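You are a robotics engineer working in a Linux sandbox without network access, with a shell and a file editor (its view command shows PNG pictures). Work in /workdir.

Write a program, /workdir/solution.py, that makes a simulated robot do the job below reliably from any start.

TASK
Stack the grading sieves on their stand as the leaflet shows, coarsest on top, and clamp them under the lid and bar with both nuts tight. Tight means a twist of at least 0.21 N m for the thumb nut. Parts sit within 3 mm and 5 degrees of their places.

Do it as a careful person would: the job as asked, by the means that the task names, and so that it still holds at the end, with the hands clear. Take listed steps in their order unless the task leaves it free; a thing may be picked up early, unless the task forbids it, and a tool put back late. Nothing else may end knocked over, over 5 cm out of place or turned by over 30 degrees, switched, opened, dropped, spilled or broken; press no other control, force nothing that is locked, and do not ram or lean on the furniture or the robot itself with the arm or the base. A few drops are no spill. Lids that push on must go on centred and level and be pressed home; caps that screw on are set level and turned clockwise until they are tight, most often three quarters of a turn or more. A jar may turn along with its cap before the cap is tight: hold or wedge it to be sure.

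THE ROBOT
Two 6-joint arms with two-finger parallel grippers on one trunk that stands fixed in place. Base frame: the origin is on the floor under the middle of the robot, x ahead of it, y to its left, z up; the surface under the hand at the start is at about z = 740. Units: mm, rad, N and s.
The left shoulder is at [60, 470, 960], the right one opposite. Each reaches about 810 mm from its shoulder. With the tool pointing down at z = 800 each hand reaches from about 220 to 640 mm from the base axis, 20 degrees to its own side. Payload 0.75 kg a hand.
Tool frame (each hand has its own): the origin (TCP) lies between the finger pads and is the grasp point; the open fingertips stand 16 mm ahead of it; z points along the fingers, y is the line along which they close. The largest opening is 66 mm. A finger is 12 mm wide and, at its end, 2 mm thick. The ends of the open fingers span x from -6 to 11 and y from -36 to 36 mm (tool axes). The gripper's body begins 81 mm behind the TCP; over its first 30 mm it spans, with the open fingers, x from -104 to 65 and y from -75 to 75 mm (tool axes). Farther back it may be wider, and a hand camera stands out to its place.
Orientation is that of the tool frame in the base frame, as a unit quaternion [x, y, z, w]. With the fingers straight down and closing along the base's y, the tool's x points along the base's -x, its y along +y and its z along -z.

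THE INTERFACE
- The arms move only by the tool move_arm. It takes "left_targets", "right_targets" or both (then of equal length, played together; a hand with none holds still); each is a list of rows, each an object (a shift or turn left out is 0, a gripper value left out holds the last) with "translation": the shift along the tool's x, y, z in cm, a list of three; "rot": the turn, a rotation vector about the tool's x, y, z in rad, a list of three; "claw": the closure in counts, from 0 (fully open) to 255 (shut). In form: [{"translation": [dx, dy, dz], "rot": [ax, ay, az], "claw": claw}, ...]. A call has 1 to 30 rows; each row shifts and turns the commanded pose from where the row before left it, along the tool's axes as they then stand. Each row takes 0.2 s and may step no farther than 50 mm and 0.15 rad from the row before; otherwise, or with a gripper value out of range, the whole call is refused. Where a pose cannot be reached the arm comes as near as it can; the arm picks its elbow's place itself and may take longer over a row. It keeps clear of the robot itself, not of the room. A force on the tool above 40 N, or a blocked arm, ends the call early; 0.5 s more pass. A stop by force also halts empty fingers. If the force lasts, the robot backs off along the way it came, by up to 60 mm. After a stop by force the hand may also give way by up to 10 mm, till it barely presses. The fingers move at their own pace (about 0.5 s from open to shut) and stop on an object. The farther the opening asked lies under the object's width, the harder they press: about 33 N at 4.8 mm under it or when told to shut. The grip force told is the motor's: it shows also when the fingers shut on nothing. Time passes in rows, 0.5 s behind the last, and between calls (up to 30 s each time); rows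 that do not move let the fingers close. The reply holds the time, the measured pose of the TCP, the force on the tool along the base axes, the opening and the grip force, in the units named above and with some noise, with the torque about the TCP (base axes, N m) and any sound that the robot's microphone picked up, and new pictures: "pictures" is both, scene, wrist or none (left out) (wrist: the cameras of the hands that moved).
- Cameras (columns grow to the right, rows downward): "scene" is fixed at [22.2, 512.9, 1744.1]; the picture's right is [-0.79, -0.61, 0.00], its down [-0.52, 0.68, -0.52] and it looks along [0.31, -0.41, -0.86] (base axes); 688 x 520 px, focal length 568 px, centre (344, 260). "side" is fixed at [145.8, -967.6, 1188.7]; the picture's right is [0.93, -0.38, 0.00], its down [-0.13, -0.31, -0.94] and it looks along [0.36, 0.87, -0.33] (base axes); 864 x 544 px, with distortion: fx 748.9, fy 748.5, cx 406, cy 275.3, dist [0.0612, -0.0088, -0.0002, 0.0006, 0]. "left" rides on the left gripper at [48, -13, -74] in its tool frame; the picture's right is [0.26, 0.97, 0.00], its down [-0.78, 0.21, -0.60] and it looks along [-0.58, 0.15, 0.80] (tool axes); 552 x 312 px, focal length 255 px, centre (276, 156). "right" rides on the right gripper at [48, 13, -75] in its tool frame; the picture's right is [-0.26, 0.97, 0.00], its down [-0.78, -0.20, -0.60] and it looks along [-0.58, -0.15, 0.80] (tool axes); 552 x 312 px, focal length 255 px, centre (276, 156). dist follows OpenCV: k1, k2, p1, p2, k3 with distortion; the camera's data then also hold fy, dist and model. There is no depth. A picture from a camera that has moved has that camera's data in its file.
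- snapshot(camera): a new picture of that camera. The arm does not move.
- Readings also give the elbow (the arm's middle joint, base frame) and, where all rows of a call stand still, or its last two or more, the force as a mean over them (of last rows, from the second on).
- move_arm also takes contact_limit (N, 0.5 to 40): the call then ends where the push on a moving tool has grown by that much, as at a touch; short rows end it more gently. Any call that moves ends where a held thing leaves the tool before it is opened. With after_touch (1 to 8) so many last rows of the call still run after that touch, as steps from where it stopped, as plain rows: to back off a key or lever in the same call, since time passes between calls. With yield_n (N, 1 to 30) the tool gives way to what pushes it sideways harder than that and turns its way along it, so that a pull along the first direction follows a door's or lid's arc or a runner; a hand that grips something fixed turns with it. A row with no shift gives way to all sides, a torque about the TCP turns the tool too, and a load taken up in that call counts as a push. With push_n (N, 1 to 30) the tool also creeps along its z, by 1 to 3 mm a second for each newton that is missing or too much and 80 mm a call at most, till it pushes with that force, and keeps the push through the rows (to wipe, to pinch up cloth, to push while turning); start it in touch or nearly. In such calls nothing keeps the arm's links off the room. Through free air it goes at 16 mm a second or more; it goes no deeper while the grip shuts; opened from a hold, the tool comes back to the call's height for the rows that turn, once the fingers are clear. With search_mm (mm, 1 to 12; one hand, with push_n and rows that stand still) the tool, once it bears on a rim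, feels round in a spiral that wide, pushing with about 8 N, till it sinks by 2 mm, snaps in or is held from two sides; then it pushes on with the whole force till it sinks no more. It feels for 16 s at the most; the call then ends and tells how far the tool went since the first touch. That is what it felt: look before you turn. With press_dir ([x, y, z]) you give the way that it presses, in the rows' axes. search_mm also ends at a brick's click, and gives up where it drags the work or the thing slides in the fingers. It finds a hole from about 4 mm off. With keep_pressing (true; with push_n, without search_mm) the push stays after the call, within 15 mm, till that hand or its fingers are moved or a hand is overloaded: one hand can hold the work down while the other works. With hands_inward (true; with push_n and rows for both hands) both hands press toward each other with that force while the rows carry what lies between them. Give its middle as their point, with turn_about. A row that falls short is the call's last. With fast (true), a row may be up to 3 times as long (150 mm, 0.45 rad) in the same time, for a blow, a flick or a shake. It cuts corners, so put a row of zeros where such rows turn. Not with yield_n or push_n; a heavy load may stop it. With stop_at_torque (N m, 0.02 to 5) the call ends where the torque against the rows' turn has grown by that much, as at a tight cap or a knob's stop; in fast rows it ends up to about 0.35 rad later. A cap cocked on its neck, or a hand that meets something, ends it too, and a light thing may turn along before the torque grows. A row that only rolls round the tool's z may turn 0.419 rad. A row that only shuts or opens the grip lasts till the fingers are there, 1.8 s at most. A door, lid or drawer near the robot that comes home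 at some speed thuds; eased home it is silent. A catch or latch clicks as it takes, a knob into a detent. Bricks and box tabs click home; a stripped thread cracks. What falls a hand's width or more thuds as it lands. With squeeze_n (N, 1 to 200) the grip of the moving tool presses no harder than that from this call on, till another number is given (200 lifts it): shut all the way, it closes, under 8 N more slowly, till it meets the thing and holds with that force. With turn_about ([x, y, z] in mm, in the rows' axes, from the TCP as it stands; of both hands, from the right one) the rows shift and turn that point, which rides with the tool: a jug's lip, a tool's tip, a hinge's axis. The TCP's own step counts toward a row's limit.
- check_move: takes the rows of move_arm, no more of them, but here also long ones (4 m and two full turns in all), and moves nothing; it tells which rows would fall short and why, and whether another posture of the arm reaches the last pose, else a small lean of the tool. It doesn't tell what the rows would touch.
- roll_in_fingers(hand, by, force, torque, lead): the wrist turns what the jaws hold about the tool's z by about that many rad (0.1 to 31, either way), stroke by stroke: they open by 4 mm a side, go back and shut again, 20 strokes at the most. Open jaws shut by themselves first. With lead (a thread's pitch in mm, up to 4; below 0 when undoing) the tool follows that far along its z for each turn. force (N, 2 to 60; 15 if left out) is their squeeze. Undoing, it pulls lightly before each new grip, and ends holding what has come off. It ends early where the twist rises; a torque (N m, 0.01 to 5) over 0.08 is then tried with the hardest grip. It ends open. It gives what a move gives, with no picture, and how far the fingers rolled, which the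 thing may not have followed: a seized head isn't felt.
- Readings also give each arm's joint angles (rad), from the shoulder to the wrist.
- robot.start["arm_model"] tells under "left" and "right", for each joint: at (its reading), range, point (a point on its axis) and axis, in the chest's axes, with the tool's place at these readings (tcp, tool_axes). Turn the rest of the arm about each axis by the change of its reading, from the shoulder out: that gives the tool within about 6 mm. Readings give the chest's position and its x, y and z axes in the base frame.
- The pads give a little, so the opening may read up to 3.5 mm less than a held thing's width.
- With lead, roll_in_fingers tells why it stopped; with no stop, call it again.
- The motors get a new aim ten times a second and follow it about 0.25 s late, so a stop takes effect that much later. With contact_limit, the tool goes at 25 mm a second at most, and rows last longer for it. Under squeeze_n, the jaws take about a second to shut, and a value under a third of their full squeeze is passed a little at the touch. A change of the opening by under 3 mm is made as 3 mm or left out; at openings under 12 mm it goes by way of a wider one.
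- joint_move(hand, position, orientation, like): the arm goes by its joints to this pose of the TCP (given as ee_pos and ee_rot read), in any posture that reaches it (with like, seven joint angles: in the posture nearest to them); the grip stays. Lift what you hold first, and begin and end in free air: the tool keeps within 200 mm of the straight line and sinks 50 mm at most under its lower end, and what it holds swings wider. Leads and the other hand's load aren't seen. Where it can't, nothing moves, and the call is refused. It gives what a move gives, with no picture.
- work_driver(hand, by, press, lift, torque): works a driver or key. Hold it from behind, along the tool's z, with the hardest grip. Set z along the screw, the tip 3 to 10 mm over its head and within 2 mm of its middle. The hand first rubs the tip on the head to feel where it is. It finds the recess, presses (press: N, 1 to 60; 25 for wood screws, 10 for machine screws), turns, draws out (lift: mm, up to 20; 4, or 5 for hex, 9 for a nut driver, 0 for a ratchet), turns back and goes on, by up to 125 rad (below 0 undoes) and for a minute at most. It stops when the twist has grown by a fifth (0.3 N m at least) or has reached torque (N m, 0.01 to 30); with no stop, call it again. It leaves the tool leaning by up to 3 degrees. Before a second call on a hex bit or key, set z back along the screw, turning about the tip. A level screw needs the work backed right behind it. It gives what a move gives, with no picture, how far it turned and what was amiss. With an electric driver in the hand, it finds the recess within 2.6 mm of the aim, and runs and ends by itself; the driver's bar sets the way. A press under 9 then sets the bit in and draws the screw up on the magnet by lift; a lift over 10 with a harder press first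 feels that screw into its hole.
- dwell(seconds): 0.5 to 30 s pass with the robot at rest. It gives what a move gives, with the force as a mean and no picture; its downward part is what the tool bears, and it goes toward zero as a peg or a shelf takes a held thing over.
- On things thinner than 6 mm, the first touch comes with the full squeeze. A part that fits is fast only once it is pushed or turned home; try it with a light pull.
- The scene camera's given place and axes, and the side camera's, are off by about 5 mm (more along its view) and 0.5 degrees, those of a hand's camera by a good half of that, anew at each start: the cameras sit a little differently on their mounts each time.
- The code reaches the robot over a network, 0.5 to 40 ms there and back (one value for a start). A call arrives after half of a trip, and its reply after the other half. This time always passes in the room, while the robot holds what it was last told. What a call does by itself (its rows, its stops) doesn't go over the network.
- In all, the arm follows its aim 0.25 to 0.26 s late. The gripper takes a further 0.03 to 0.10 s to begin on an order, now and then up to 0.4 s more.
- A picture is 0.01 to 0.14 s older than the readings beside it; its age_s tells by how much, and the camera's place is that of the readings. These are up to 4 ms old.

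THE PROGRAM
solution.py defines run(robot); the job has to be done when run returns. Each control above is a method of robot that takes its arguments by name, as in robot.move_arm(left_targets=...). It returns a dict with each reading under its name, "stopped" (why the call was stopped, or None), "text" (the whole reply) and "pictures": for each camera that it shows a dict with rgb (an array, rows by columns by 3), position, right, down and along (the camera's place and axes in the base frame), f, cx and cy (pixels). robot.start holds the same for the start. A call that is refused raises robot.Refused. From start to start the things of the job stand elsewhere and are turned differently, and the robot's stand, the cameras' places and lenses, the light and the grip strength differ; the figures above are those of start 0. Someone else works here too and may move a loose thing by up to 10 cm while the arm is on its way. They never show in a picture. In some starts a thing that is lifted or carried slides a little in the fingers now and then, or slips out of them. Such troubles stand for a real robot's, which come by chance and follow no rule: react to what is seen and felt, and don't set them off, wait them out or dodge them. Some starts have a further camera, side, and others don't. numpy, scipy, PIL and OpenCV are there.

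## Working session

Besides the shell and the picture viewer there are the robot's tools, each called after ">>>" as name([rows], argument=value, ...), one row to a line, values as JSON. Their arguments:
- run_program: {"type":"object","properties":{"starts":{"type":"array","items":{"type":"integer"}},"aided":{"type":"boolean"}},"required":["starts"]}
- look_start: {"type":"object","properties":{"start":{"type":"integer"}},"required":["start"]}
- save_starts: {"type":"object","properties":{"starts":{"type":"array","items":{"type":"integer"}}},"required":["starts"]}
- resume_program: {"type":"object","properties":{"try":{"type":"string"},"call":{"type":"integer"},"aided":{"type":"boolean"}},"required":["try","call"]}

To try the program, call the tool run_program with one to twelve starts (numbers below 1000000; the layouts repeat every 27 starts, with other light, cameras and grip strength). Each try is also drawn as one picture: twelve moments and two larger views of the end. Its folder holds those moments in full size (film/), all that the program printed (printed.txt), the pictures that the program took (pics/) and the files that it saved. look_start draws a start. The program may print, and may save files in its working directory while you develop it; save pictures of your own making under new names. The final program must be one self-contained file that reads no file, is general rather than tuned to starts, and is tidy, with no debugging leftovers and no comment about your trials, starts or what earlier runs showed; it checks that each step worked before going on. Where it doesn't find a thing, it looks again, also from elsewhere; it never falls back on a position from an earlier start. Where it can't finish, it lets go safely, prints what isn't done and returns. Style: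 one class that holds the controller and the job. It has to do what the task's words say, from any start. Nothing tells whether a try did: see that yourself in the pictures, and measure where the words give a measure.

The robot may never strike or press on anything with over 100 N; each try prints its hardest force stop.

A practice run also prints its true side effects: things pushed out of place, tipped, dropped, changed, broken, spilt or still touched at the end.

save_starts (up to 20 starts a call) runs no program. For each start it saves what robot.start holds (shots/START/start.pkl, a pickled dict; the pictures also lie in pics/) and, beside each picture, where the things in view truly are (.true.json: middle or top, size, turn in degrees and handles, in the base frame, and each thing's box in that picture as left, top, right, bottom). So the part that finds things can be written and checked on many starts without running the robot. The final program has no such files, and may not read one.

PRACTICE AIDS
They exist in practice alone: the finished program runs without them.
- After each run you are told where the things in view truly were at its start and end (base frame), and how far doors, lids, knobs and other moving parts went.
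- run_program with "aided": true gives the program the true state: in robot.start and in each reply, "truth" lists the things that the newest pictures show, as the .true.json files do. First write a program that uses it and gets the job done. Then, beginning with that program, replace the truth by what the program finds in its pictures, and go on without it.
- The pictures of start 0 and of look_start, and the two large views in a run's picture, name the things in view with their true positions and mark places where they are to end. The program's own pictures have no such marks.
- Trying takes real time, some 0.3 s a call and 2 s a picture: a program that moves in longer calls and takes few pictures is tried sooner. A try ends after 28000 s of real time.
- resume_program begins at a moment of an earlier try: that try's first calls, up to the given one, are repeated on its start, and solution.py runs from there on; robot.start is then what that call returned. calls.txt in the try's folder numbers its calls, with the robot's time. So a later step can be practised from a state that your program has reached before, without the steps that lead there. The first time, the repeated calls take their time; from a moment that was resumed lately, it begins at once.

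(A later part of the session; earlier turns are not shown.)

```bash
cd /workdir && cat src/d_vision.py
```

```text
    # ----- pictures -----

    def develop(self, reply, camera):
        """Turn a camera's picture into a view: balanced colours, colour labels and the fingers' mask."""
        picture = reply['pictures'][camera]
        rgb = cv2.GaussianBlur(picture['rgb'].astype(np.float32), (0, 0), 0.6)
        rgb *= self.white_balance(camera, rgb)
        view = SimpleNamespace(rgb=rgb, focal=picture['f'], arm=None,
                               centre=np.array([picture['cx'], picture['cy']]) - 0.5,
                               free=np.pad(np.ones(np.array(rgb.shape[:2]) - 6, np.uint8), 3))
        smooth = cv2.GaussianBlur(chroma(rgb), (0, 0), 0.5)
        view.label = np.uint8(np.linalg.norm(smooth[..., None, :] - np.float32(list(PAINTS.values())), axis=-1).argmin(-1))
        view.eye, view.axes = camera_pose(picture)
        for arm in self.arms:
            if arm.name == camera:
                view.arm, view.joints, view.width = arm, self.reading(arm), self.opening(arm)
                self.aim_view(view)
                self.mask_fingers(view)
        return view

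    def white_balance(self, camera, rgb):
        """The gains that give the table top its known colour, kept as a running median for each camera."""
        pixels = rgb[::3, ::3].reshape(-1, 3)
        pixels = pixels[(pixels[:, 1] > 45) & (pixels[:, 1] < 230)]
        ratios = pixels / pixels[:, 1:2]
        ratios = ratios[(ratios[:, 0] < 0.87) & (ratios[:, 2] < 0.93)]
        mode, near = TABLE_RGB, []
        for reach in (0.14, 0.1, 0.06, 0.06):
            near = ratios[np.linalg.norm(ratios - mode, axis=1) < reach]
            mode = np.median(near, 0) if len(near) else mode
        gains = self.gains.setdefault(camera, [])
        if len(near) > 300:
            gains.append(TABLE_RGB / mode)
        return np.float32(np.median(gains, 0) if gains else np.ones(3))

    def aim_view(self, view):
        """Place a hand's view by the present calibration."""
        arm = view.arm
        view.tcp, view.tool = forward(arm, view.joints + arm.error[:6])
        view.eye = view.tcp + view.tool @ (arm.mount[0] + arm.error[6:9])
        view.axes = view.tool @ from_vector(arm.error[9:]) @ arm.mount[1]

    def mask_fingers(self, view):
        covered = np.zeros_like(view.free)
        for side in (1, -1):
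            corners = finger(view.width, side)
            points = (corners[:, None] + np.linspace(0, 1, 25)[:, None, None, None] * (corners - corners[:, None]))
            pixels, depth = self.project(view, view.tcp + points.reshape(-1, 3) @ view.tool.T)
            cv2.fillConvexPoly(covered, cv2.convexHull(np.int32(pixels[depth > 8])), 1)
        dark = (view.label == LABELS.index('grey')) | (view.rgb.max(-1) < 45)
        view.free &= 1 - cv2.dilate(cv2.dilate(covered, np.ones((15, 15))) & dark | cv2.erode(covered, np.ones((15, 15))),
                                    np.ones((5, 5)))

    @staticmethod
    def project(view, points):
        seen = (points - view.eye) @ view.axes
        return seen[..., :2] / np.maximum(seen[..., 2:], 1) * view.focal + view.centre, seen[..., 2]

    def visible(self, view, points):
        pixels, depth = self.project(view, points)
        return (depth > 20) & (sample(view.free, np.clip(pixels, -5, 5000)) > 0)

    # ----- finding things in plan views -----

    def plan_view(self, views, height, paints):
        """The share of each group of paints at each cell of a level plane, and how well the cell was seen."""
        points = np.dstack([GRID_X, GRID_Y, np.full(GRID_X.shape, height)]).astype(np.float32)
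        shares, seen = np.zeros((len(paints),) + GRID_X.shape, np.float32), np.zeros(GRID_X.shape, np.float32)
        for view in views:
            pixels, depth = self.project(view, points)
            pixels = np.clip(pixels, -5, 5000).astype(np.float32)
            label = cv2.remap((view.label + 1) * view.free, pixels, None, cv2.INTER_NEAREST)
            steep = (view.eye[2] - height) / np.linalg.norm(points - view.eye, axis=-1)
            weight = np.where((label > 0) & (depth > 20) & (steep > 0.45), steep ** 6, 0)
            seen += weight
            for share, group in zip(shares, paints):
                share += weight * np.isin(label, [LABELS.index(paint) + 1 for paint in group])
        return shares / np.maximum(seen, 1e-6), seen

    def candidates(self, part, views, near=None, reach=130):
        """The likeliest poses of a part that lies on the table, best first."""
        paint = part.name if part.kind == 'sieve' else 'grey'
        height = (TABLE + BOARD) / 2 + (MIDDLE[part.kind] if part.kind != 'bar' else 18)
        (own, bare), seen = self.plan_view(views, height, [[paint], ['table', 'board']])
        seen = np.float32(seen > 0)
        if part.kind == 'sieve':
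            own, bare = cv2.dilate(own, np.ones((3, 3))) * seen, (1 - own) * seen
        yaws = np.arange(0, 180, 6) * DEG if part.kind in ('stand', 'bar') else [0.0]
        scores = []
        for yaw in yaws:
            score = 1
            for image, kernel in zip((own, bare), stencil(part.kind, yaw)):
                kernel = np.float32(kernel / kernel.sum())
                score = score * cv2.filter2D(image, -1, kernel) / (0.7 * cv2.filter2D(seen, -1, kernel) + 0.3)
            scores.append(score)
        best, which = np.max(scores, 0), np.argmax(scores, 0)
        if near is not None:
            best[np.hypot(GRID_X - near[0], GRID_Y - near[1]) > reach] = 0
        found = []
        while len(found) < 5 and best.max() > 0.3:
            cell = np.unravel_index(best.argmax(), best.shape)
            place = np.array([GRID_X[cell], GRID_Y[cell], 0.0])
            place[2] = self.surface(place) + (BAR_LIFT if part.kind == 'bar' else 0)
            found.append(SimpleNamespace(place=place, axes=turn(2, yaws[which[cell]]), score=float(best[cell])))
            best[np.hypot(GRID_X - place[0], GRID_Y - place[1]) < (25 if part.kind == 'nut' else 70)] = 0
        return found

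    # ----- fitting outlines -----

    def edges(self, view, part, place, axes, window):
        """Edges across the part's outline within so many pixels: how good, how far off, and how a move shifts them."""
        steps = np.arange(-window - 2, window + 2.1, 0.5)
        scores, misses, rows, total = [], [], [], 0
        for test, outline in outlines(part, axes.T @ (view.eye - place)):
            total += len(outline)
            outline = outline @ axes.T
            outline = outline[self.visible(view, place + outline[:, 0])] if len(outline) else outline
            if not len(outline):
                continue
            points = place + outline[:, 0]
            pixels, depth = self.project(view, points)
            along = self.project(view, points + (0.4 if part.kind == 'nut' else 1.0) * outline[:, 1])[0] - pixels
            normals = unit(along[:, ::-1] * [1, -1])
            normals *= np.sign(((self.project(view, points + 0.1 * outline[:, 2])[0] - pixels) * normals).sum(1))[:, None]
            across = pixels[:, None] + steps[:, None] * normals[:, None]
            rgb = np.median([sample(view.rgb, across + k * along[:, None]) for k in (-1.8, -0.9, 0, 0.9, 1.8)], 0)
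            change = np.linalg.norm(rgb[:, 2:] - rgb[:, :-2], axis=2)
            before, peak, after = change[:, 2:-4], change[:, 3:-3], change[:, 4:-2]
            like = likeness(rgb, test)
            drop = like[:, :-8] - like[:, 8:]
            found = (peak >= before) & (peak >= after) & (drop > 0.1) & (sample(view.free, across)[:, 4:-4] > 0)
            scores.append(found * np.sqrt(peak) * np.minimum(drop, 0.8))
            misses.append(steps[4:-4] + 0.25 * (before - after) / np.minimum(before - 2 * peak + after, -1e-6))
            lever = np.column_stack([normals * view.focal, -((pixels - view.centre) * normals).sum(1)])
            lever = lever / depth[:, None] @ view.axes.T
            rows.append(np.hstack([lever, np.cross(outline[:, 0] - MIDDLE[part.kind] * axes[:, 2], lever)]))
        if sum(map(len, rows)) < 12:
            return None
        return SimpleNamespace(score=np.vstack(scores), miss=np.vstack(misses), rows=np.vstack(rows), steps=steps[4:-4], total=total)

    @staticmethod
    def likeliest_move(edges, spread):
        """The move of a part, out of many tried, that lays most of its outline on edges."""
        random = np.random.default_rng(0)
        score = edges.score / (0.6 * edges.score.max(1, keepdims=True) + 0.6)
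        moves, scatter = np.zeros((1, 6)), 1.3
        for blur in np.geomspace(max(edges.steps[-1] / 6, 1.2), 0.8, 4):
            moves = moves[random.integers(len(moves), size=1500)] + scatter * random.normal(size=(1500, 6))
            field = (score[:, None] * np.exp(-0.5 * ((edges.steps[:, None] - edges.steps) / blur) ** 2)).max(2)
            index = np.rint(2 * (edges.rows @ spread @ moves.T - edges.steps[0])).astype(int) + 1
            value = np.take_along_axis(np.pad(field, ((0, 0), (1, 1))), index.clip(0, len(edges.steps) + 1), 1).sum(0)
            moves, scatter = moves[np.argsort(0.4 * (moves ** 2).sum(1) - value)[:25]], scatter * 0.42
        return spread @ moves[0]

    def fit(self, view, part, guess, spread):
        """Fit a part's outline to a view. spread: the shifts and turns from the guess that are still likely."""
        spread, offset = np.diag(spread) if np.ndim(spread) == 1 else spread, MIDDLE[part.kind] * UP
        prior = np.linalg.inv(spread @ spread.T)
        middle, axes, moved = guess.place + guess.axes @ offset, guess.axes, np.zeros(6)
        widest = np.clip(3 * abs(spread[:3]).max() * view.focal / np.linalg.norm(middle - view.eye), 5, 32)
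        for stage, window in enumerate((widest, widest / 2 + 2, 3.0, 2.5)):
            edges = self.edges(view, part, middle - axes @ offset, axes, window)
            if edges is None or edges.score.any(1).sum() < 12:
                return None
            if stage < 2:
                step = self.likeliest_move(edges, spread / (1 + stage))
            else:
                found = edges.score.any(1)
                pick = (edges.score * np.exp(-0.5 * (edges.steps / window) ** 2))[found].argmax(1)
                miss, rows = edges.miss[found, pick], edges.rows[found]
                step, scale = np.zeros(6), window * 0.3
                for _ in range(6):
                    weight = 1 / (1 + ((miss - rows @ step) / scale) ** 2) ** 2 / scale ** 2
                    information = rows.T @ (rows * weight[:, None]) + prior
                    step = np.linalg.solve(information, rows.T @ (weight * miss) - prior @ moved)
            middle, axes, moved = middle + step[:3], from_vector(step[3:]) @ axes, moved + step
        good = (abs(miss - rows @ step) < 1.0).sum()
        return SimpleNamespace(place=middle - axes @ offset, axes=axes, middle=middle, doubt=np.linalg.inv(information),
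                               match=good / len(found), share=good / edges.total, view=view)

    # ----- calibration -----

    def remember(self, part, fit):
        """Keep where a hand's camera saw a resting part, as evidence for the calibration."""
        view = fit.view
        ray = view.axes.T @ (fit.middle - view.eye)
        doubt = view.axes.T @ fit.doubt[:3, :3] @ view.axes * 2 + np.outer(ray, ray) * 0.008 ** 2
        doubt += np.eye(3) * (0.5 ** 2 + ray @ ray * 0.002 ** 2)
        self.sightings.append(SimpleNamespace(view=SimpleNamespace(arm=view.arm, joints=view.joints), ray=ray,
                                              whiten=np.linalg.cholesky(np.linalg.inv(doubt)).T, mark=part.mark))

    def calibrate(self):
        """Find the joints' zero errors and the cameras' seats that make all the sightings agree."""
        marks = list({id(s.mark): s.mark for s in self.sightings}.values())
        column = {id(mark): 24 + 3 * k for k, mark in enumerate(marks)}
        spread = np.tile(np.r_[np.array([1.5, 1.5, 2, 3, 3, 3]) * DEG, [2.0] * 3, [0.3 * DEG] * 3], 2)
        for softness in (30, 10, 4, 2.5, 2.5):
            size = 24 + 3 * len(marks)
            normal, right = np.zeros((size, size)), np.zeros(size)
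            normal[:24, :24] = np.diag(spread ** -2)
            right[:24] = -np.concatenate([arm.error for arm in self.arms]) * spread ** -2
            for mark in marks:
                k = column[id(mark)]
                sure = np.array([100.0, 100.0, mark.doubt]) ** -2
                sure[2] /= 1 + ((mark.height - mark.point[2]) / mark.doubt / softness) ** 2
                normal[k:k + 3, k:k + 3] += np.diag(sure)
                right[k + 2] += sure[2] * (mark.height - mark.point[2])
            for sighting in self.sightings:
                view, arm, point = sighting.view, sighting.view.arm, sighting.mark.point
                self.aim_view(view)
                whiten = sighting.whiten @ view.axes.T
                miss = whiten @ (point - view.eye - view.axes @ sighting.ray)
                rows = whiten @ np.hstack([jacobian(arm, view.joints + arm.error[:6], point)[:3], view.tool,
                                           np.cross(view.tool.T, point - view.eye).T, -np.eye(3)])
                weight = 1 / (1 + miss @ miss / softness ** 2)
                index = np.r_[12 * self.arms.index(arm) + np.arange(12), column[id(sighting.mark)] + np.arange(3)]
                normal[np.ix_(index, index)] += weight * rows.T @ rows
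                right[index] += weight * rows.T @ miss
                sighting.miss = np.linalg.norm(miss)
            step = np.linalg.solve(normal, right)
            for k, arm in enumerate(self.arms):
                arm.error = arm.error + step[12 * k:12 * k + 12]
            for mark in marks:
                mark.point = mark.point + step[column[id(mark)]:][:3]
        self.doubt = np.sqrt(np.diag(np.linalg.inv(normal))[:24])

    # ----- knowing where things are -----

    def sight(self, view, part, guess, spread=(5, 5, 4, 0.08, 0.08, 0.06), least=0.3):
        """A fit that is good enough to trust, with at least this share of the outline seen, or None."""
        spins = turn(2, np.array([0, 15, 30] if part.kind == 'nut' else [0]) * DEG)
        fits = [self.fit(view, part, SimpleNamespace(place=guess.place, axes=guess.axes @ spin), spread) for spin in spins]
        fit = max(filter(None, fits), key=lambda fit: fit.share, default=None)
        if fit is None or fit.match < 0.4 or fit.share < least:
            return None
        if part.kind not in ('bar', 'stand', 'studs'):
            fit.axes = from_vector(np.cross(guess.axes[:, 2], fit.axes[:, 2])) @ guess.axes
        if part.kind in ('pan', 'lid') and least >= 0.3:
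            knob, disc = (np.median(sample(view.rgb, self.project(view, fit.place + ring[:, 0] @ fit.axes.T)[0]))
                          for ring in (circle(8, KNOB_TOP - 3), circle(32, LID_TOP)))
            if (knob < 0.55 * disc) != (part.kind == 'lid'):
                return None
        return fit

    def sight_lying(self, view, part, guess, least=0.2):
        """A fit of a resting part: lying flat, unless it clearly does not."""
        flat = SimpleNamespace(place=guess.place, axes=upright(guess.axes[:, 2]) @ guess.axes)
        if not self.on_stand(guess.place):
            flat.place = guess.place * [1, 1, 0] + (self.surface(guess.place) + (BAR_LIFT if part.kind == 'bar' else 0)) * UP
        fits = [self.sight(view, part, flat, (5, 5, 2, 0.004, 0.004, 0.1), least=least),
                self.sight(view, part, guess, (5, 5, 4, 0.15, 0.15, 0.1), least=least)]
        return max(filter(None, fits), key=lambda fit: fit.share * (1.12 if fit is fits[0] else 1), default=None)

    def locate(self, part, views, near=None):
        """Search the views for a part that lies on the table; True if it was found."""
        best, most = [], 0.0
        for guess in self.candidates(part, views, near):
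            others = [footprint(other) for other in self.things() if other is not part]
            if part.kind == 'nut' and prism_gap(guess.place, others).min(initial=99) < 4:
                continue
            spread = (6, 6, 4, 0.1, 0.1, 0.08) if part.kind != 'stand' else (6, 6, 2, 0.01, 0.01, 0.08)
            fits = [fit for fit in (self.sight(view, part, guess, spread) for view in views) if fit]
            evidence = guess.score * max((fit.share * fit.match for fit in fits), default=0)
            if evidence > most:
                best, most = fits, evidence
        if best:
            self.accept(part, best, anew=True)
        return bool(best)

    def accept(self, part, fits, anew=False):
        """Take a part's pose from its surest fit, and let the hands' fits count toward the calibration."""
        fit = min(fits, key=lambda fit: np.trace(fit.doubt[:3, :3]) + (0 if fit.view.arm else 100))
        if anew or part.mark is None or apart(fit.middle, part.mark.point) > 8:
            part.mark = SimpleNamespace(point=fit.middle, height=fit.middle[2], doubt=50.0)
        part.place, part.axes = fit.place, fit.axes
        self.rest_mark(part)
        for fit in fits:
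            if fit.view.arm:
                self.remember(part, fit)

    def rest_mark(self, part):
        """Tell the calibration how high a part must lie, where that is known."""
        reach = {'nut': NUT_RADIUS, 'bar': 0, 'stand': 0}.get(part.kind, RADIUS - 3)
        low, high = self.surface(part.place, -0.3 * reach), self.surface(part.place, reach)
        rest = (low + high) / 2 + (BAR_LIFT if part.kind == 'bar' else 0)
        if abs(part.place[2] - rest) < 12:
            part.mark.height = rest + MIDDLE[part.kind]
            part.mark.doubt = 1.0 if low == high and self.room else 4.0

    def sweep(self, arm):
        """Views of the table from all over an arm's side."""
        self.take_turn(arm)
        views = []
        for pose in SURVEY:
            self.travel(arm, self.posture(arm, *pose))
            views.append(self.look(arm))
        return views

    def survey(self):
        """Calibrate the arms on the sieves, then find everything and map the room."""
        for arm in self.arms:
            place, axes = self.pose(arm)
            self.move(arm, [inverse(arm, place + max(1035 - place[2], 0) * UP, axes), self.posture(arm, 15, 250, 1040)])
            arm.parked = True
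        views = [view for arm in self.arms for view in self.sweep(arm)]
        self.understand(views, [self.overlook()])

    def understand(self, views, fixed):
        for part in self.layers[1:7]:
            fits = [self.sight(view, part, guess, (8, 8, 12, 0.08, 0.08, 0.01)) for view in views
                    if (view.label == LABELS.index(part.name)).sum() > 150 for guess in self.candidates(part, [view])[:1]]
            fits = [fit for fit in fits if fit]
            if fits:
                point = np.median([fit.middle for fit in fits], 0)
                part.mark = SimpleNamespace(point=point, height=BOARD - 1 + MIDDLE['sieve'], doubt=3.0)
                for fit in fits:
                    self.remember(part, fit)
        for _ in range(2):
            self.calibrate()
            self.sightings = []
            for view in views:
                self.aim_view(view)
            for part in [self.stand] + self.parts:
                part.place = None
            for part in [self.stand] + self.parts:
                self.locate(part, views) or self.locate(part, fixed)
            self.map_room(views + fixed)
        self.calibrate()
        for part in self.things():
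            part.place = part.mark.point - MIDDLE[part.kind] * part.axes[:, 2]
```

```bash
cd /workdir && cat src/e_plan.py src/f_handle.py
```

```text
    # ----- the room -----

    def map_room(self, views):
        """Work out the table top, the boards on it, and the height of what stands there besides the parts."""
        (table, board), seen = self.plan_view(views, (TABLE + BOARD) / 2, [['table'], ['board']])
        cells = np.dstack([GRID_X, GRID_Y])
        bare = table + board > 0.5
        tops = rectangles(ndimage.binary_closing(ndimage.binary_opening(bare, iterations=2), iterations=6), 1e5)
        if not tops:
            raise RuntimeError('the table is not in view')
        boards = rectangles(ndimage.binary_opening(board > 0.5, iterations=3), 15000)
        inside = -prism_gap(cells, tops[:1])[..., 0]
        on_board = -prism_gap(cells, boards).min(-1, initial=999)
        known = prism_gap(cells, [footprint(part) for part in self.things()]).min(-1) < 25
        strange = ndimage.binary_opening((seen > 0) & ~bare & ~known & (inside > 10), iterations=6)
        # The leaflet rises from its front edge; so may anything else that hides the table.
        depth = np.zeros(GRID_X.shape)
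        for row in range(1, len(depth)):
            depth[row] = (depth[row - 1] + CELL) * strange[row]
        front = GRID_X[inside > 0].min()
        self.room = SimpleNamespace(
            inside=inside, on_board=on_board, taken=strange | (seen == 0),
            bare=np.minimum(np.minimum(inside, -on_board), ndimage.distance_transform_edt(~strange) * CELL),
            height=ndimage.maximum_filter(np.where(strange, TABLE + np.minimum(1.7 * depth + 10, 270), 0), 11),
            walls=np.where(GRID_X > front + 150, inside, inside[int((front + 150 - GRID_X[0, 0]) / CELL)]))
        bar = self.layers[-1]
        if bar.place is not None:
            self.room.taken |= prism_gap(cells, footprint(bar))[..., 0] < 10

    def surface(self, place, radius=0.0):
        if self.room is None:
            return (TABLE + BOARD) / 2
        return BOARD if at_cells(self.room.on_board, place) > -radius else TABLE

    def things(self):
        """All that rests at a known place."""
        return [part for part in [self.stand] + self.parts
                if part.place is not None and not (self.held and self.held.part is part)]

    def posts(self, stand=None):
        stand = stand or self.stand
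        return [stand.place + side * POST * stand.axes[:, 0] for side in (1, -1)]

    def on_stand(self, place):
        return self.stand.place is not None and prism_gap(place, footprint(self.stand))[0] < 0

    def obstacles(self, but=()):
        prisms = [footprint(part) for part in self.things() if not any(part is other for other in but)]
        if self.stand.place is not None:
            prisms += [prism(post, TABLE + top, radius) for post in self.posts() for top, radius in ((COLLAR, 7), (STUD, 4))]
        return prisms

    def clearance(self, arm, joints, prisms, width, carried=None):
        """The least gap between the arm, with what it carries, and the room, for each row of joint angles."""
        balls = hand_balls(arm, width)
        if carried:
            load = part_balls(carried.part)
            balls = np.vstack([balls, np.column_stack([carried.place + load[:, :3] @ carried.axes.T, load[:, 3]])])
        tcp, tool, pivots, _ = links(arm, np.atleast_2d(joints))
        points = tcp[:, None] + balls[:, :3] @ tool.transpose(0, 2, 1)
        forearm = pivots[3][:, None] + np.linspace(0.2, 1, 5)[:, None] * (pivots[2] - pivots[3])[:, None]
        points, radii = np.hstack([points, forearm]), np.r_[balls[:, 3], [35] * 5]
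        beside, above = prism_gap(points, prisms), points[..., 2:] - np.reshape(prisms, (-1, 7))[:, 2]
        gaps = np.hypot(np.maximum(beside, 0), np.maximum(above, 0)) + np.minimum(np.maximum(beside, above), 0)
        ground = points[..., 2] - BOARD
        ground[:, :4] += 25
        gaps = np.minimum(gaps.min(-1, initial=999), ground)
        if self.room:
            gaps = np.minimum(gaps, np.minimum(points[..., 2] - at_cells(self.room.height, points),
                                               at_cells(self.room.walls, points) - 10))
        return (gaps - radii).min(1)

    # ----- planning -----

    def travel(self, arm, goal):
        """Go to these joint angles by the shortest of a few ways that keeps well clear of everything."""
        self.resume(arm)
        start, prisms = self.joints(arm), self.obstacles() + [prism((0, 0), BOARD + RIM, 2000)]
        carried = self.held if self.held and self.held.arm is arm else None

        def lifted(joints, height, back):
            place, axes = forward(arm, joints)
            inward = unit((arm.shoulder - place) * [1, 1, 0])
            place = place + max(height - place[2], 0) * UP
            options = (inverse(arm, place + (back + more) * inward, axes) for more in range(0, 161, 20))
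            return next((option for option in options if option is not None), joints)

        ways = [[goal]]
        for height in (850, 910, 1030, 1070):
            for back in (0, 90, 180):
                ways.append([lifted(start, height, 0), lifted(start, height, back),
                             lifted(goal, height, back), lifted(goal, height, 0), goal])
                ways.append([lifted(start, height, back), lifted(goal, height, back), goal])
        rated = []
        for way in ways:
            joints = np.vstack([np.linspace(a, b, int(abs(b - a).max() / 0.05) + 2) for a, b in zip([start] + way, way)])
            gaps = self.clearance(arm, joints, prisms, self.opening(arm), carried)
            run = np.r_[0, np.linalg.norm(np.diff(forward(arm, joints)[0], axis=0), axis=1).cumsum()]
            wanted = np.minimum(np.minimum(gaps[0] + 0.2 * run, gaps[-1] + 0.2 * (run[-1] - run)), 32)
            rated.append((run[-1] + 60 * (wanted - gaps).max(), gaps.min() - min(gaps[0], gaps[-1], 0), way))
        _, gap, way = min(rated, key=lambda rating: rating[0])
        if gap < -3:
            raise RuntimeError(f'the {arm.name} arm has no clear way')
        if not self.move(arm, way, 28.0 if carried else 42.0):
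            raise RuntimeError(f'the {arm.name} arm met something on its way')

    def strain(self, arm, place, axes, prisms, width):
        """How awkward a tool pose is for the arm; infinite where it cannot be taken safely."""
        joints = inverse(arm, place, axes)
        if joints is None:
            return np.inf
        gap = self.clearance(arm, joints, prisms, width)[0]
        stretch, straight = max(0.0, 0.85 - joints[2]), max(0.0, 0.45 - abs(joints[4]))
        twist = max(0.0, abs(joints[5]) - 2.0) + max(0.0, abs(joints[3]) - 0.8)
        return np.inf if gap < 3 else 10 * stretch ** 2 + 6 * straight + 2 * twist + max(0.0, 20 - gap) / 8

    @staticmethod
    def pad(arm, part):
        """The point of a part that lies between the pads: a sieve is held by its wall, all else round its middle."""
        return np.array({'lid': (0, 0, KNOB_TOP - 5.5), 'bar': (0, 0, 9), 'nut': (0, 0, 11.5)}.get(
            part.kind, (0, arm.sign * 47.6, RIM - 7)))

    def grip_pose(self, arm, part, place, axes, lean):
        """The tool's pose when it holds a part that has this pose."""
        tool = axes @ pointing(0, lean)
        return place + axes @ self.pad(arm, part) - 8 * tool[:, 2], tool

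    @staticmethod
    def spins(part, axes):
        """The part's axes turned in all the ways in which it looks the same."""
        return axes @ turn(2, np.arange(0, 360, 180 if part.kind == 'bar' else 15) * DEG)

    def best_grip(self, arm, part, place, axes, lean, rise):
        """The least strain of holding a part at this pose and a little above it, with the part's axes for it."""
        prisms = self.obstacles(but=[part] + [other for other in self.parts if other.seated])
        rated = []
        for spun in axes @ turn(2, [0, np.pi]) if part.kind == 'lid' and self.on_stand(place) else self.spins(part, axes):
            tcp, tool = self.grip_pose(arm, part, place, spun, lean)
            strain = self.strain(arm, tcp, tool, prisms, OPENING[part.kind])
            if np.isfinite(strain):
                strain += self.strain(arm, tcp + rise * UP, tool, prisms, OPENING[part.kind])
            rated.append((strain, spun))
        return min(rated, key=lambda rating: rating[0])

    def plan(self, part, place, axes, arms=None, leans=LEANS):
        """The easiest way for one arm to take a part and set it at this pose without a new grip, or None."""
        plans = []
        for arm in arms or self.arms:
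            for lean in np.array(leans) * DEG:
                setting, spun = self.best_grip(arm, part, place, axes, lean, 35)
                if np.isfinite(setting):
                    taking, _ = self.best_grip(arm, part, part.place, part.axes, lean, 45)
                    plans.append(SimpleNamespace(arm=arm, lean=lean, axes=spun, strain=taking + 1.5 * setting + 3 * abs(lean)))
        return min((plan for plan in plans if np.isfinite(plan.strain)), key=lambda plan: plan.strain, default=None)

    # ----- looking again -----

    def look_at(self, arm, point, yaw=0.0):
        """A view from over a point of the table, or from as near to that as the arm gets."""
        bearing, prisms = heading(point - arm.shoulder), self.obstacles()
        for reach in range(int(np.clip(apart(point, arm.shoulder) - 110, 230, 500)), 200, -30):
            for height in (930, 1030):
                joints = inverse(arm, arm.shoulder * [1, 1, 0] + reach * level(bearing) + height * UP, pointing(bearing + yaw))
                if joints is not None and self.clearance(arm, joints, prisms, 66)[0] > 25:
                    self.travel(arm, joints)
                    return self.look(arm)
        return self.look(arm)

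    def nearest_arm(self, point):
        return min(self.arms, key=lambda arm: apart(point, arm.shoulder))

    def find(self, part):
        """Search for a part that is not where it was last seen: near there first, then everywhere."""
        views, near, part.place, part.lost = [], part.place, None, False
        if near is not None:
            arm = self.nearest_arm(near)
            self.take_turn(arm)
            self.set_fingers(arm, 66)
            for yaw in (0, 0.7, -0.7):
                views.append(self.look_at(arm, near, yaw))
                if self.locate(part, views, near):
                    return
        for arm in self.arms:
            views += self.sweep(arm)
            if self.locate(part, views):
                return
        self.park(self.arms[1])
        if not self.locate(part, [self.overlook()]):
            raise RuntimeError(f'the {part.name} is nowhere to be seen')

    # ----- taking and setting down -----

    def go(self, arm, place, axes):
        joints = inverse(arm, place, axes)
        if joints is None:
            raise RuntimeError(f'the {arm.name} arm cannot reach that far')
        self.travel(arm, joints)

    def way_out(self, arm, place):
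        """The level way out from between the posts for a hand at this place."""
        across = self.stand.axes[:, 1]
        return across * np.sign(across @ (place - self.stand.place + 10 * unit(arm.shoulder - place)))

    def enter(self, arm, place, axes):
        """Go to a pose, the last of the way sideways if it lies between the posts."""
        if self.on_stand(place) and place[2] < TABLE + STUD + 10:
            self.go(arm, place + 70 * self.way_out(arm, place), axes)
            if not self.slide(arm, place, axes):
                raise RuntimeError(f'the {arm.name} hand met something at the stand')
        else:
            self.go(arm, place, axes)

    def leave(self, arm):
        tcp, tool = self.pose(arm)
        if self.on_stand(tcp) and tcp[2] < TABLE + STUD + 10:
            self.slide(arm, tcp + 70 * self.way_out(arm, tcp), tool, 20.0)

    def take(self, part, plan):
        """Come down on a part with two looks on the way, grip it and lift it clear."""
        arm = plan.arm
        self.take_turn(arm)
        self.set_fingers(arm, OPENING[part.kind])
        part.axes = self.best_grip(arm, part, part.place, part.axes, plan.lean, 45)[1]
        for back, approach in ((80, self.enter), (36, self.slide)):
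            tcp, tool = self.grip_pose(arm, part, part.place, part.axes, plan.lean)
            approach(arm, tcp - back * tool[:, 2], tool)
            fit = self.sight_lying(self.look(arm), part, part)
            if fit is None:
                self.find(part)
                raise RuntimeError(f'the {part.name} was not at its place')
            part.place, part.axes = fit.place, fit.axes
        self.grasp(part, plan, 45)

    def grasp(self, part, plan, rise):
        arm = plan.arm
        tcp, tool = self.grip_pose(arm, part, part.place, part.axes, plan.lean)
        if part.kind == 'bar' and part.place[2] < self.surface(part.place) + BAR_LIFT / 2:
            tcp = tcp + 4 * UP
        self.settle(arm, tcp - 26 * tool[:, 2], tool, 2.0, 5.0)
        if not self.slide(arm, tcp, tool):
            raise RuntimeError(f'the fingers met something at the {part.name}')
        self.settle(arm, tcp, tool, 1.5, 1.5)
        tcp, tool = self.pose(arm)
        if self.set_fingers(arm, 0) < GRIPPED[part.kind]:
            raise RuntimeError(f'the fingers missed the {part.name}')
        place, axes = tool.T @ (part.place - tcp), tool.T @ part.axes
        place[1] = -axes[1] @ self.pad(arm, part)
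        self.held = SimpleNamespace(part=part, arm=arm, lean=plan.lean, place=place, axes=axes, seen=False)
        self.slide(arm, tcp + rise * UP, tool)
        self.check_hold()

    def held_pose(self):
        tcp, tool = self.pose(self.held.arm)
        return SimpleNamespace(place=tcp + tool @ self.held.place, axes=tool @ self.held.axes)

    def check_hold(self):
        """See how the part sits in the fingers: as before, unless it has clearly slid."""
        held, view = self.held, self.look(self.held.arm)
        if self.opening(held.arm) < GRIPPED[held.part.kind]:
            self.lose()
        modes = np.kron(np.eye(2), view.tool)
        same = held.seen and self.sight(view, held.part, self.held_pose(), modes * (0.4, 0.3, 0.4, 0.006, 0.006, 0.004), 0.12)
        slid = self.sight(view, held.part, self.held_pose(), modes * (4, 1.2, 2.5, 0.03, 0.07, 0.03), 0.12)
        slid = slid or self.sight(view, held.part, self.held_pose(), modes * (7, 1.2, 5, 0.03, 0.25, 0.03), 0.12)
        fit = same if same and not (slid and slid.share > 1.15 * same.share) else slid
        held.seen = bool(fit)
        if fit:
            held.place, held.axes = view.tool.T @ (fit.place - view.tcp), view.tool.T @ fit.axes

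    def lose(self):
        part, part.place, self.held = self.held.part, self.held_pose().place, None
        part.lost = True
        raise RuntimeError(f'the {part.name} slipped out of the fingers')

    def tool_for(self, place, axes):
        """The tool's pose that gives the held part this pose."""
        tool = axes @ self.held.axes.T
        return place - tool @ self.held.place, tool

    def align(self, place, axes, across=1.0, height=2.0):
        """Bring the held part's foot to this pose."""
        yaw = 0.005 if self.held.part.kind == 'bar' else 0.03
        return self.settle(self.held.arm, *self.tool_for(place, axes), across, height, self.held.place, yaw)

    def let_go(self):
        """Open the fingers and draw them back; gives a view of the part where it was left."""
        arm, part, pose = self.held.arm, self.held.part, self.held_pose()
        part.place, part.axes, self.held = pose.place, pose.axes, None
        self.set_fingers(arm, OPENING[part.kind])
        tcp, tool = self.pose(arm)
        self.slide(arm, tcp + 35 * unit(UP - tool[:, 2]), tool)
        return self.look(arm)

    def set_down(self, place, axes):
        """Lay the held part on a free spot."""
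        arm, part = self.held.arm, self.held.part
        self.go(arm, *self.tool_for(place + 50 * UP, axes))
        self.check_hold()
        self.slide(arm, *self.tool_for(place + 6 * UP, axes))
        self.align(place + 5 * UP, axes, 4.0)
        self.slide(arm, *self.tool_for(place - 2 * UP, axes), 5.0)
        fit = self.sight_lying(self.let_go(), part, part)
        if fit:
            part.place, part.axes = fit.place, fit.axes

    def free_spots(self, part, keep_out=()):
        """Flat places where a part can lie with room for the fingers."""
        radius = {'nut': NUT_RADIUS + 10, 'bar': BAR[0] - 10}.get(part.kind, RADIUS)
        room = (abs(self.room.on_board) > radius + 6) & (self.room.inside > radius + 15)
        room &= ndimage.distance_transform_edt(~self.room.taken) * CELL > radius + 10
        spots = np.dstack([GRID_X, GRID_Y, np.where(self.room.on_board > 0, BOARD, TABLE)])[::5, ::5][room[::5, ::5]]
        return spots[prism_gap(spots, self.obstacles(but=[part]) + list(keep_out)).min(-1) > radius + 20]

    def shift(self, part, toward, keep_out=()):
        """Move a part to a free spot that is handy for this arm."""
        spots = self.free_spots(part, keep_out)
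        handy = abs(apart(spots.T, toward.shoulder) - 440).clip(60)
        plans = []
        for arm in self.arms:
            cost = handy + 2 * (apart(spots.T, arm.shoulder) - 540).clip(0) + 0.3 * apart(spots.T, part.place)
            for index in np.argsort(cost)[:24:4] if apart(part.place, arm.shoulder) < 760 else ():
                plan = self.plan(part, spots[index], turn(2, heading(spots[index] - arm.shoulder)), [arm])
                if plan:
                    plans.append((plan.strain + cost[index] / 40, spots[index], plan))
                    break
        if not plans:
            raise RuntimeError(f'there is no way to move the {part.name}')
        _, spot, plan = min(plans, key=lambda option: option[0])
        self.take(part, plan)
        self.set_down(spot, plan.axes)

    def set_aside(self):
        """Lay the held part on the nearest free spot that its present grip allows."""
        held, here = self.held, self.held_pose().place
        spots = self.free_spots(held.part)
        cost = apart(spots.T, here) + 3 * (apart(spots.T, held.arm.shoulder) - 500).clip(0)
        for spot in spots[np.argsort(cost)[:90:3]]:
            strain, axes = self.best_grip(held.arm, held.part, spot, turn(2, heading(spot - held.arm.shoulder)), held.lean, 50)
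            if strain < 8:
                return self.set_down(spot, axes)
        raise RuntimeError(f'there is no room to lay the {held.part.name} down')
```

```bash
cd /workdir && cat src/g_stand.py src/h_job.py
```

```text
    # ----- drawing the stand within reach -----

    def overreach(self, place, yaw):
        """How far the worse post lies beyond where an upright hand can turn its nut."""
        posts = [place + side * POST * turn(2, yaw)[..., 0] for side in (1, -1)]
        return np.max([np.min([apart(post.T, arm.shoulder).T for arm in self.arms], 0) for post in posts], 0) - NUT_REACH

    def room_for_stand(self, place, yaw):
        """The least gap between the stand's base at this pose and the boards, the table's edge and the leaflet."""
        edge = place[..., None, :] + rectangle(BASE)[::3, 0] @ np.swapaxes(turn(2, yaw), -1, -2)
        return at_cells(self.room.bare, edge).min(-1)

    def pinch_pose(self, arm, post, skew, back=0.0):
        """The tool's pose for pinching a post low enough not to tip the stand."""
        bearing = heading(post - arm.shoulder) + skew
        return post * [1, 1, 0] + (TABLE + 76) * UP + (4 - back) * level(bearing), pointing(bearing, 63 * DEG)

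    def pulls_after(self, last, least):
        """Every straight pull on either post that can follow another and keeps the base on the bare table."""
        for side in (1, -1):
            out = side * level(last.yaws[-1])
            ways = turn(2, np.arange(-105, 106, 15) * DEG) @ out
            paths = last.places[-1] + POST * out + np.arange(0, 241, 12)[:, None, None] * ways
            places, yaws = towed(last.places[-1] - PIVOT * out, paths, side)
            free = np.logical_and.accumulate(self.room_for_stand(places, yaws) > least)
            beyond = (self.overreach(places, yaws) + 18).clip(0)
            reaches = np.array([apart(places.T, arm.shoulder).T for arm in self.arms])
            flaws = (2 * (reaches - 590)).clip(0, 60).sum(0) + 3 * (reaches.min(0) - 590).clip(0)
            for step, way in np.argwhere(free):
                if step > 1:
                    effort = last.effort + 100 + 12 * step
                    yield SimpleNamespace(
                        side=side, path=paths[:step + 1, way], places=places[:step + 1, way], yaws=yaws[:step + 1, way],
                        before=last, effort=effort, done=beyond[step, way] == 0,
                        cost=effort + flaws[step, way] + 3 * beyond[step, way] + 100 * (beyond[step, way] > 0))

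    def choose_pinch(self, pull):
        """Settle which arm makes a pull and from which side it comes; False if none can."""
        rated = []
        for arm in self.arms:
            for skew in np.array([0, 25, -25]) * DEG:
                strain = abs(skew)
                for step, back in ((0, 55), (0, 0), (len(pull.path) // 2, 0), (-1, 0), (-1, 55)):
                    other = prism(2 * pull.places[step] - pull.path[step], TABLE + STUD, 20)
                    if np.isfinite(strain):
                        strain += self.strain(arm, *self.pinch_pose(arm, pull.path[step], skew, back), [other], 52)
                rated.append((strain, arm, skew))
        strain, pull.arm, pull.skew = min(rated, key=lambda rating: rating[0])
        return strain < 12

    def plan_pulls(self):
        """The fewest and shortest pulls that bring both posts within reach."""
        place, yaw = self.stand.place * [1, 1, 0], heading(self.stand.axes[:, 0])
        least = min(self.room_for_stand(place, yaw) - 4, 8)
        beam, best = [SimpleNamespace(places=[place], yaws=[yaw], effort=0, before=None)], None
        for _ in range(4):
            pulls = sorted((pull for last in beam for pull in self.pulls_after(last, least)), key=lambda pull: pull.cost)
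            beam, tried = [], set()
            for pull in pulls:
                if len(beam) == 25 or best and pull.cost > best.cost:
                    break
                cell = (*pull.places[-1] // 20, pull.yaws[-1] // 0.25, pull.side, pull.done)
                if cell not in tried and self.choose_pinch(pull):
                    if pull.done:
                        best = pull
                    else:
                        beam.append(pull)
                tried.add(cell)
        if best is None:
            raise RuntimeError('there is no room to draw the stand nearer')
        pulls = [best]
        while pulls[0].before.before:
            pulls.insert(0, pulls[0].before)
        return pulls

    def see_stand(self, arm):
        """Measure the stand's pose with this hand's camera."""
        self.take_turn(arm)
        self.set_fingers(arm, 66)
        view = self.look_at(arm, self.stand.place)
        fit = self.sight(view, self.stand, self.stand, (10, 10, 2, 0.005, 0.005, 0.12))
        if fit:
            self.stand.place, self.stand.axes = fit.place, fit.axes
        else:
            self.find(self.stand)

    def pull(self, pull):
        """Pinch a post and lead it along its path."""
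        arm, post = pull.arm, self.posts()[pull.side < 0]
        self.set_fingers(arm, 52)
        self.go(arm, *self.pinch_pose(arm, post, pull.skew, 55))
        self.settle(arm, *self.pinch_pose(arm, post, pull.skew, 45), 4.0, 4.0)
        self.slide(arm, *self.pinch_pose(arm, post, pull.skew))
        self.settle(arm, *self.pinch_pose(arm, post, pull.skew), 3.0, 3.0)
        if self.set_fingers(arm, 0) > 3:
            self.move(arm, [inverse(arm, *self.pinch_pose(arm, post, pull.skew)) for post in pull.path[2:]], 10.0)
            self.drive(arm, [self.reading(arm) - SAG * self.load(arm, arm.aim)])
            tcp, tool = self.pose(arm)
            post = (tcp - 4 * level(heading(tool[:, 2]))) * [1, 1, 0]
            places, yaws = towed(pull.places[-1] - pull.side * PIVOT * level(pull.yaws[-1]), [post], pull.side)
            self.stand.place, self.stand.axes = places[0] + TABLE * UP, turn(2, yaws[0])
        self.set_fingers(arm, 52)
        self.slide(arm, *self.pinch_pose(arm, self.pose(arm)[0], pull.skew, 55))

    def draw_stand(self):
        """Clear the way, and draw the stand to where both nuts can be turned."""
        for _ in range(14):
            if self.overreach(self.stand.place, heading(self.stand.axes[:, 0])) < 0:
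                return
            pulls = self.plan_pulls()
            swept = [prism(place, 0, 14, BASE, yaw) for pull in pulls for place, yaw in zip(pull.places, pull.yaws)]
            in_way = [part for part in self.parts if not part.seated and part.place is not None
                      and prism_gap(part.place + hull(part) @ part.axes.T, swept).min() < 0]
            if in_way:
                part = min(in_way, key=lambda part: part.place[0])
                self.shift(part, self.nearest_arm(pulls[-1].places[-1] + 0.3 * (part.place - pulls[-1].places[-1])), swept)
                continue
            before = self.stand.place
            self.see_stand(pulls[0].arm)
            if apart(before, self.stand.place) < 10:
                self.pull(pulls[0])
                self.see_stand(pulls[0].arm)
        raise RuntimeError('the stand does not come within reach')

    # ----- stacking -----

    def support(self, part):
        """What a part is to rest on."""
        if part.kind == 'nut':
            return self.layers[-1]
        index = [layer is part for layer in self.layers].index(True)
        return self.layers[index - 1] if index else self.stand

    def seat(self, part):
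        """Where a part's foot belongs; for a nut, where the thread takes it."""
        if part.kind == 'bar':
            return self.stand.place + COLLAR * UP
        support = self.support(part)
        return support.place + STEP[part.kind] * UP + part.side * POST * support.axes[:, 0]

    def misfit(self, part, pose, seat):
        """How high the worse side of a part stands over its seat, and the level way to its low side."""
        slope = pose.axes[:, 2] * [1, 1, 0] * {'bar': POST, 'nut': NUT_RADIUS}.get(part.kind, BORE)
        return pose.place[2] - seat[2] + np.linalg.norm(slope), slope / max(np.linalg.norm(slope), 1.5)

    def shift_stack(self, by):
        for thing in [self.stand] + [part for part in self.parts if part.seated]:
            thing.place = thing.place + by

    def hand_over(self, arm):
        """Put the stack where this arm's calibration has it."""
        if arm.offset is not None:
            self.shift_stack(arm.offset - self.observer.offset)
            self.observer = arm

    def see_top(self, view, support, spread):
        """Measure the top of the stack, and move all of the stack with it; gives that move."""
        fit = self.sight(view, support, support, spread, least=0.15)
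        if fit is None:
            raise RuntimeError(f'the {support.name} is not at its place')
        moved, support.axes = fit.place - support.place, turn(2, heading(fit.axes[:, 0]))
        self.shift_stack(moved)
        return moved

    def see_support(self, part, plan):
        """Measure what a part is to rest on with the empty hand, from where that hand will bring the part."""
        arm, support, stand = plan.arm, self.support(part), self.stand
        self.take_turn(arm)
        self.set_fingers(arm, 66)
        self.hand_over(arm)
        tcp, tool = self.grip_pose(arm, part, self.seat(part) + (DEPTH[part.kind] + 30) * UP, plan.axes, plan.lean)
        spread, axis = (5, 5, 0.3 if part.kind == 'nut' else 3, 0.005, 0.005, 0.02), stand.place
        if part.kind in ('lid', 'bar'):
            self.go(arm, (tcp - 90 * plan.axes[:, 0]) * [1, 1, 0] + (TABLE + STUD + 48) * UP, tool)
            view = self.look(arm)
            self.see_top(view, support, spread)
            studs = self.sight(view, self.new_part('studs', 'studs'), stand, (3, 3, 1, 0.002, 0.002, 0.04), least=0.2)
            if studs:
                stand.place, stand.axes = np.r_[studs.place[:2], stand.place[2]], turn(2, heading(studs.axes[:, 0]))
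                plan.axes = stand.axes @ turn(2, np.pi * (stand.axes[:, 0] @ plan.axes[:, 0] < 0))
        self.enter(arm, tcp, tool)
        view = self.look(arm)
        self.leave(arm)
        moved = self.see_top(view, support, spread)
        if arm.offset is None:
            arm.offset, self.observer = moved + (self.observer.offset if self.observer else 0), arm
        elif part.kind in ('pan', 'sieve') and support is not stand:
            lean = (support.place - axis) * [1, 1, 0]
            stand.place = np.r_[axis[:2], stand.place[2]] + unit(lean) * max(np.linalg.norm(lean) - 3, 0)

    def bring(self, part, axes):
        """Carry the held part to just over its seat."""
        arm, mouth = self.held.arm, self.seat(part) + DEPTH[part.kind] * UP
        tcp, tool = self.tool_for(mouth + 25 * UP, axes)
        aside = 85 * self.way_out(arm, tcp)
        self.go(arm, tcp + aside, tool)
        self.check_hold()
        if not self.held.seen:
            raise RuntimeError(f'it is unclear how the {part.name} sits in the fingers')
        self.slide(arm, *self.tool_for(mouth + 20 * UP, axes))
        self.slide(arm, *self.tool_for(mouth + 6 * UP, axes), 8.0)

    def nest(self, part, axes, offset):
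        """Lower the held part into its support, trying a little aside where it catches, and true it over the stand."""
        arm, seat = self.held.arm, self.seat(part)
        mouth = seat + DEPTH[part.kind] * UP
        for attempt in range(8):
            self.check_hold()
            self.align(mouth + offset + 4 * UP, axes, 0.9)
            self.slide(arm, *self.tool_for(seat + offset - 2 * UP, axes), 4.0)
            self.check_hold()
            pose = self.held_pose()
            over, low_side = self.misfit(part, pose, seat)
            if over < CAUGHT[part.kind]:
                if part.kind != 'pan' and apart(pose.place, self.stand.place) > 1.2:
                    self.sway(arm, (self.stand.place - pose.place) * [1, 1, 0])
                return
            hinted = np.linalg.norm(low_side) > 0.9 and attempt < 3
            offset = offset + 2 * low_side if hinted else 2 * (1 + attempt // 5) * level(2.4 * attempt)
            self.slide(arm, *self.tool_for(mouth + offset + 6 * UP, axes), 8.0)
        raise RuntimeError(f'the {part.name} does not go into its seat')

    def slip_on(self, part, axes):
        """Slip the held bar or nut over the studs, feeling round for them on their tips."""
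        arm, seat = self.held.arm, self.seat(part)
        mouth, inward = seat + DEPTH[part.kind] * UP, heading(arm.shoulder - seat)
        self.check_hold()
        for aside, way in ((0.5, 0), (2, 0), (2, 2), (2, -2)):
            if not self.held.seen:
                break
            self.align(mouth + aside * level(inward + way) + 4 * UP, axes, 0.9)
            self.feel(arm, 2.5 if part.kind == 'nut' else 4)
            self.check_hold()
            pose = self.held_pose()
            if self.held.seen and self.misfit(part, pose, seat)[0] < DEPTH[part.kind] / 2 and apart(pose.place, seat) < 5:
                return
            tcp, tool = self.pose(arm)
            self.slide(arm, tcp + (mouth[2] + 16 - pose.place[2]) * UP, tool, 6.0)
            self.resume(arm)
            self.slide(arm, *self.tool_for(mouth + 7 * UP, axes), 8.0)
        raise RuntimeError(f'the {part.name} does not go over the stud')

    def plan_mount(self, part):
        """A way to take a part and seat it, after moving it nearer if need be."""
        for _ in range(3):
            plan = self.plan(part, self.seat(part), self.stand.axes)
            if plan and plan.strain < 9:
                return plan
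            self.shift(part, self.nearest_arm(self.seat(part)))
        raise RuntimeError(f'no arm can bring the {part.name} to its place')

    def mount(self, part):
        """Take a part, set it on the stack and see that it sits."""
        plan, offset = self.plan_mount(part), np.zeros(3)
        self.see_support(part, plan)
        self.take(part, plan)
        self.bring(part, plan.axes)
        for _ in range(3):
            if part.kind in ('bar', 'nut'):
                self.slip_on(part, plan.axes)
            else:
                self.nest(part, plan.axes, offset)
            fit = self.sight_lying(self.let_go(), part, part)
            if fit is None:
                raise RuntimeError(f'the {part.name} is not at its place')
            part.place, part.axes = fit.place, fit.axes
            over, low_side = self.misfit(part, fit, self.seat(part))
            if over < CAUGHT[part.kind] and apart(fit.place, self.seat(part)) < 5:
                part.place, part.axes, part.seated = np.r_[fit.place[:2], self.seat(part)[2]], turn(2, heading(fit.axes[:, 0])), True
                return self.leave(plan.arm)
            offset = offset + 1.5 * low_side
            self.grasp(part, plan, DEPTH[part.kind] + 4)
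        raise RuntimeError(f'the {part.name} does not stay in its seat')

    # ----- clamping -----

    def choose_stud(self, nut):
        """Give a nut the stud that is still free, or the one that suits the pair."""
        other = self.nuts[nut is self.nuts[0]]
        if other.seated:
            nut.side = -other.side
        else:
            bar = self.layers[-1]
            nut.side = 1 if (nut.place - (bar.place if other.place is None else other.place)) @ bar.axes[:, 0] > 0 else -1

    def over_nut(self, arm, nut, rise):
        """Joint angles for an upright hand round a nut, with the wrist wound back."""
        place = nut.place * [1, 1, 0] + (self.layers[-1].place[2] + BAR[2] + 21.5 + rise) * UP
        joints = inverse(arm, place, pointing(heading(place - arm.shoulder)))
        if joints is None:
            raise RuntimeError(f'the {nut.name} is out of reach')
        return np.r_[joints[:5], -arm.sign * STROKE / 2]

    def see_nut(self, arm, nut):
        fit = self.sight(self.look(arm), nut, nut, (3, 3, 3, 0.01, 0.01, 0.1), least=0.2)
        if fit is None:
            raise RuntimeError(f'the {nut.name} is not on its stud')
        self.shift_stack((fit.place - nut.place) * [1, 1, 0])
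        nut.place = fit.place

    def stroke(self, arm, nut, angle, pace):
        """Grip a nut, turn it, let go and wind back; True if it resisted."""
        self.settle(arm, *forward(arm, self.over_nut(arm, nut, 0)), 1.0, 1.5)
        if self.set_fingers(arm, 0) < GRIPPED['nut']:
            raise RuntimeError(f'the fingers missed the {nut.name}')
        start = arm.aim[5]
        resisted = not self.roll(arm, angle, pace, stop_at_torque=TWIST)
        self.set_fingers(arm, OPENING['nut'])
        self.roll(arm, arm.sign * (start - arm.aim[5]), 0.4)
        self.see_nut(arm, nut)
        return resisted

    def tighten(self, nut):
        """Run a nut down its stud till it resists twice over, with its foot on the bar."""
        arm = self.nearest_arm(nut.place)
        self.take_turn(arm)
        self.set_fingers(arm, OPENING['nut'])
        self.hand_over(arm)
        self.travel(arm, self.over_nut(arm, nut, 27))
        self.see_nut(arm, nut)
        self.move(arm, [self.over_nut(arm, nut, rise) for rise in (24, 0)], 8.0)
        for _ in range(12):
            if self.stroke(arm, nut, STROKE, 0.2) and self.stroke(arm, nut, 0.8, 0.05):
                nut.tight = nut.place[2] < self.layers[-1].place[2] + BAR[2] + 4
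                break
        self.move(arm, [self.over_nut(arm, nut, 27)], 15.0)
        if not nut.tight:
            raise RuntimeError(f'the {nut.name} does not run down tight')

    # ----- the job -----

    def carry_on(self):
        """Do whatever is still to do, in order."""
        if self.room is None:
            self.survey()
        for part in [self.stand] + self.parts:
            if part.lost or part is self.stand and part.place is None:
                self.find(part)
        if not self.layers[0].seated:
            self.draw_stand()
        for part in self.parts:
            if part.place is None:
                self.find(part)
            if not part.seated:
                if part.kind == 'nut':
                    self.choose_stud(part)
                self.mount(part)
            if part.kind == 'nut' and not part.tight:
                self.tighten(part)

    def recover(self):
        """Get the hand empty and clear after a step has failed."""
        arm = self.active
        if not self.held:
            self.set_fingers(arm, min(self.opening(arm) + 25, 66))
        tcp, tool = self.pose(arm)
        if self.clearance(arm, self.joints(arm), self.obstacles(), self.opening(arm), self.held)[0] < 20:
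            self.slide(arm, tcp + 25 * (UP if self.held else unit(UP - tool[:, 2])), tool)
        self.leave(arm)
        if self.held:
            self.set_aside()

    def work(self):
        """Do the job, taking it up again after each setback that has not come too often."""
        setbacks = []
        while len(setbacks) < 20 and max(map(setbacks.count, setbacks), default=0) < 4:
            try:
                if setbacks:
                    self.recover()
                self.carry_on()
                break
            except (RuntimeError, self.robot.Refused) as trouble:
                print('Setback:', trouble)
                setbacks.append(str(trouble))
        self.finish()

    def finish(self):
        """Leave the hands empty and clear, and tell what is not done."""
        undone = [f'the {part.name} is not in place' for part in self.parts if not part.seated]
        undone += [f'the {nut.name} is not tight' for nut in self.nuts if not nut.tight]
        for step in [self.recover] * bool(undone) + [lambda arm=arm: self.park(arm) for arm in self.arms]:
            try:
                step()
            except (RuntimeError, self.robot.Refused) as trouble:
                print('Setback:', trouble)
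        print('Not done: ' + '; '.join(undone) if undone else 'The sieves are stacked and clamped.')


def run(robot):
    SieveStacker(robot).work()
```

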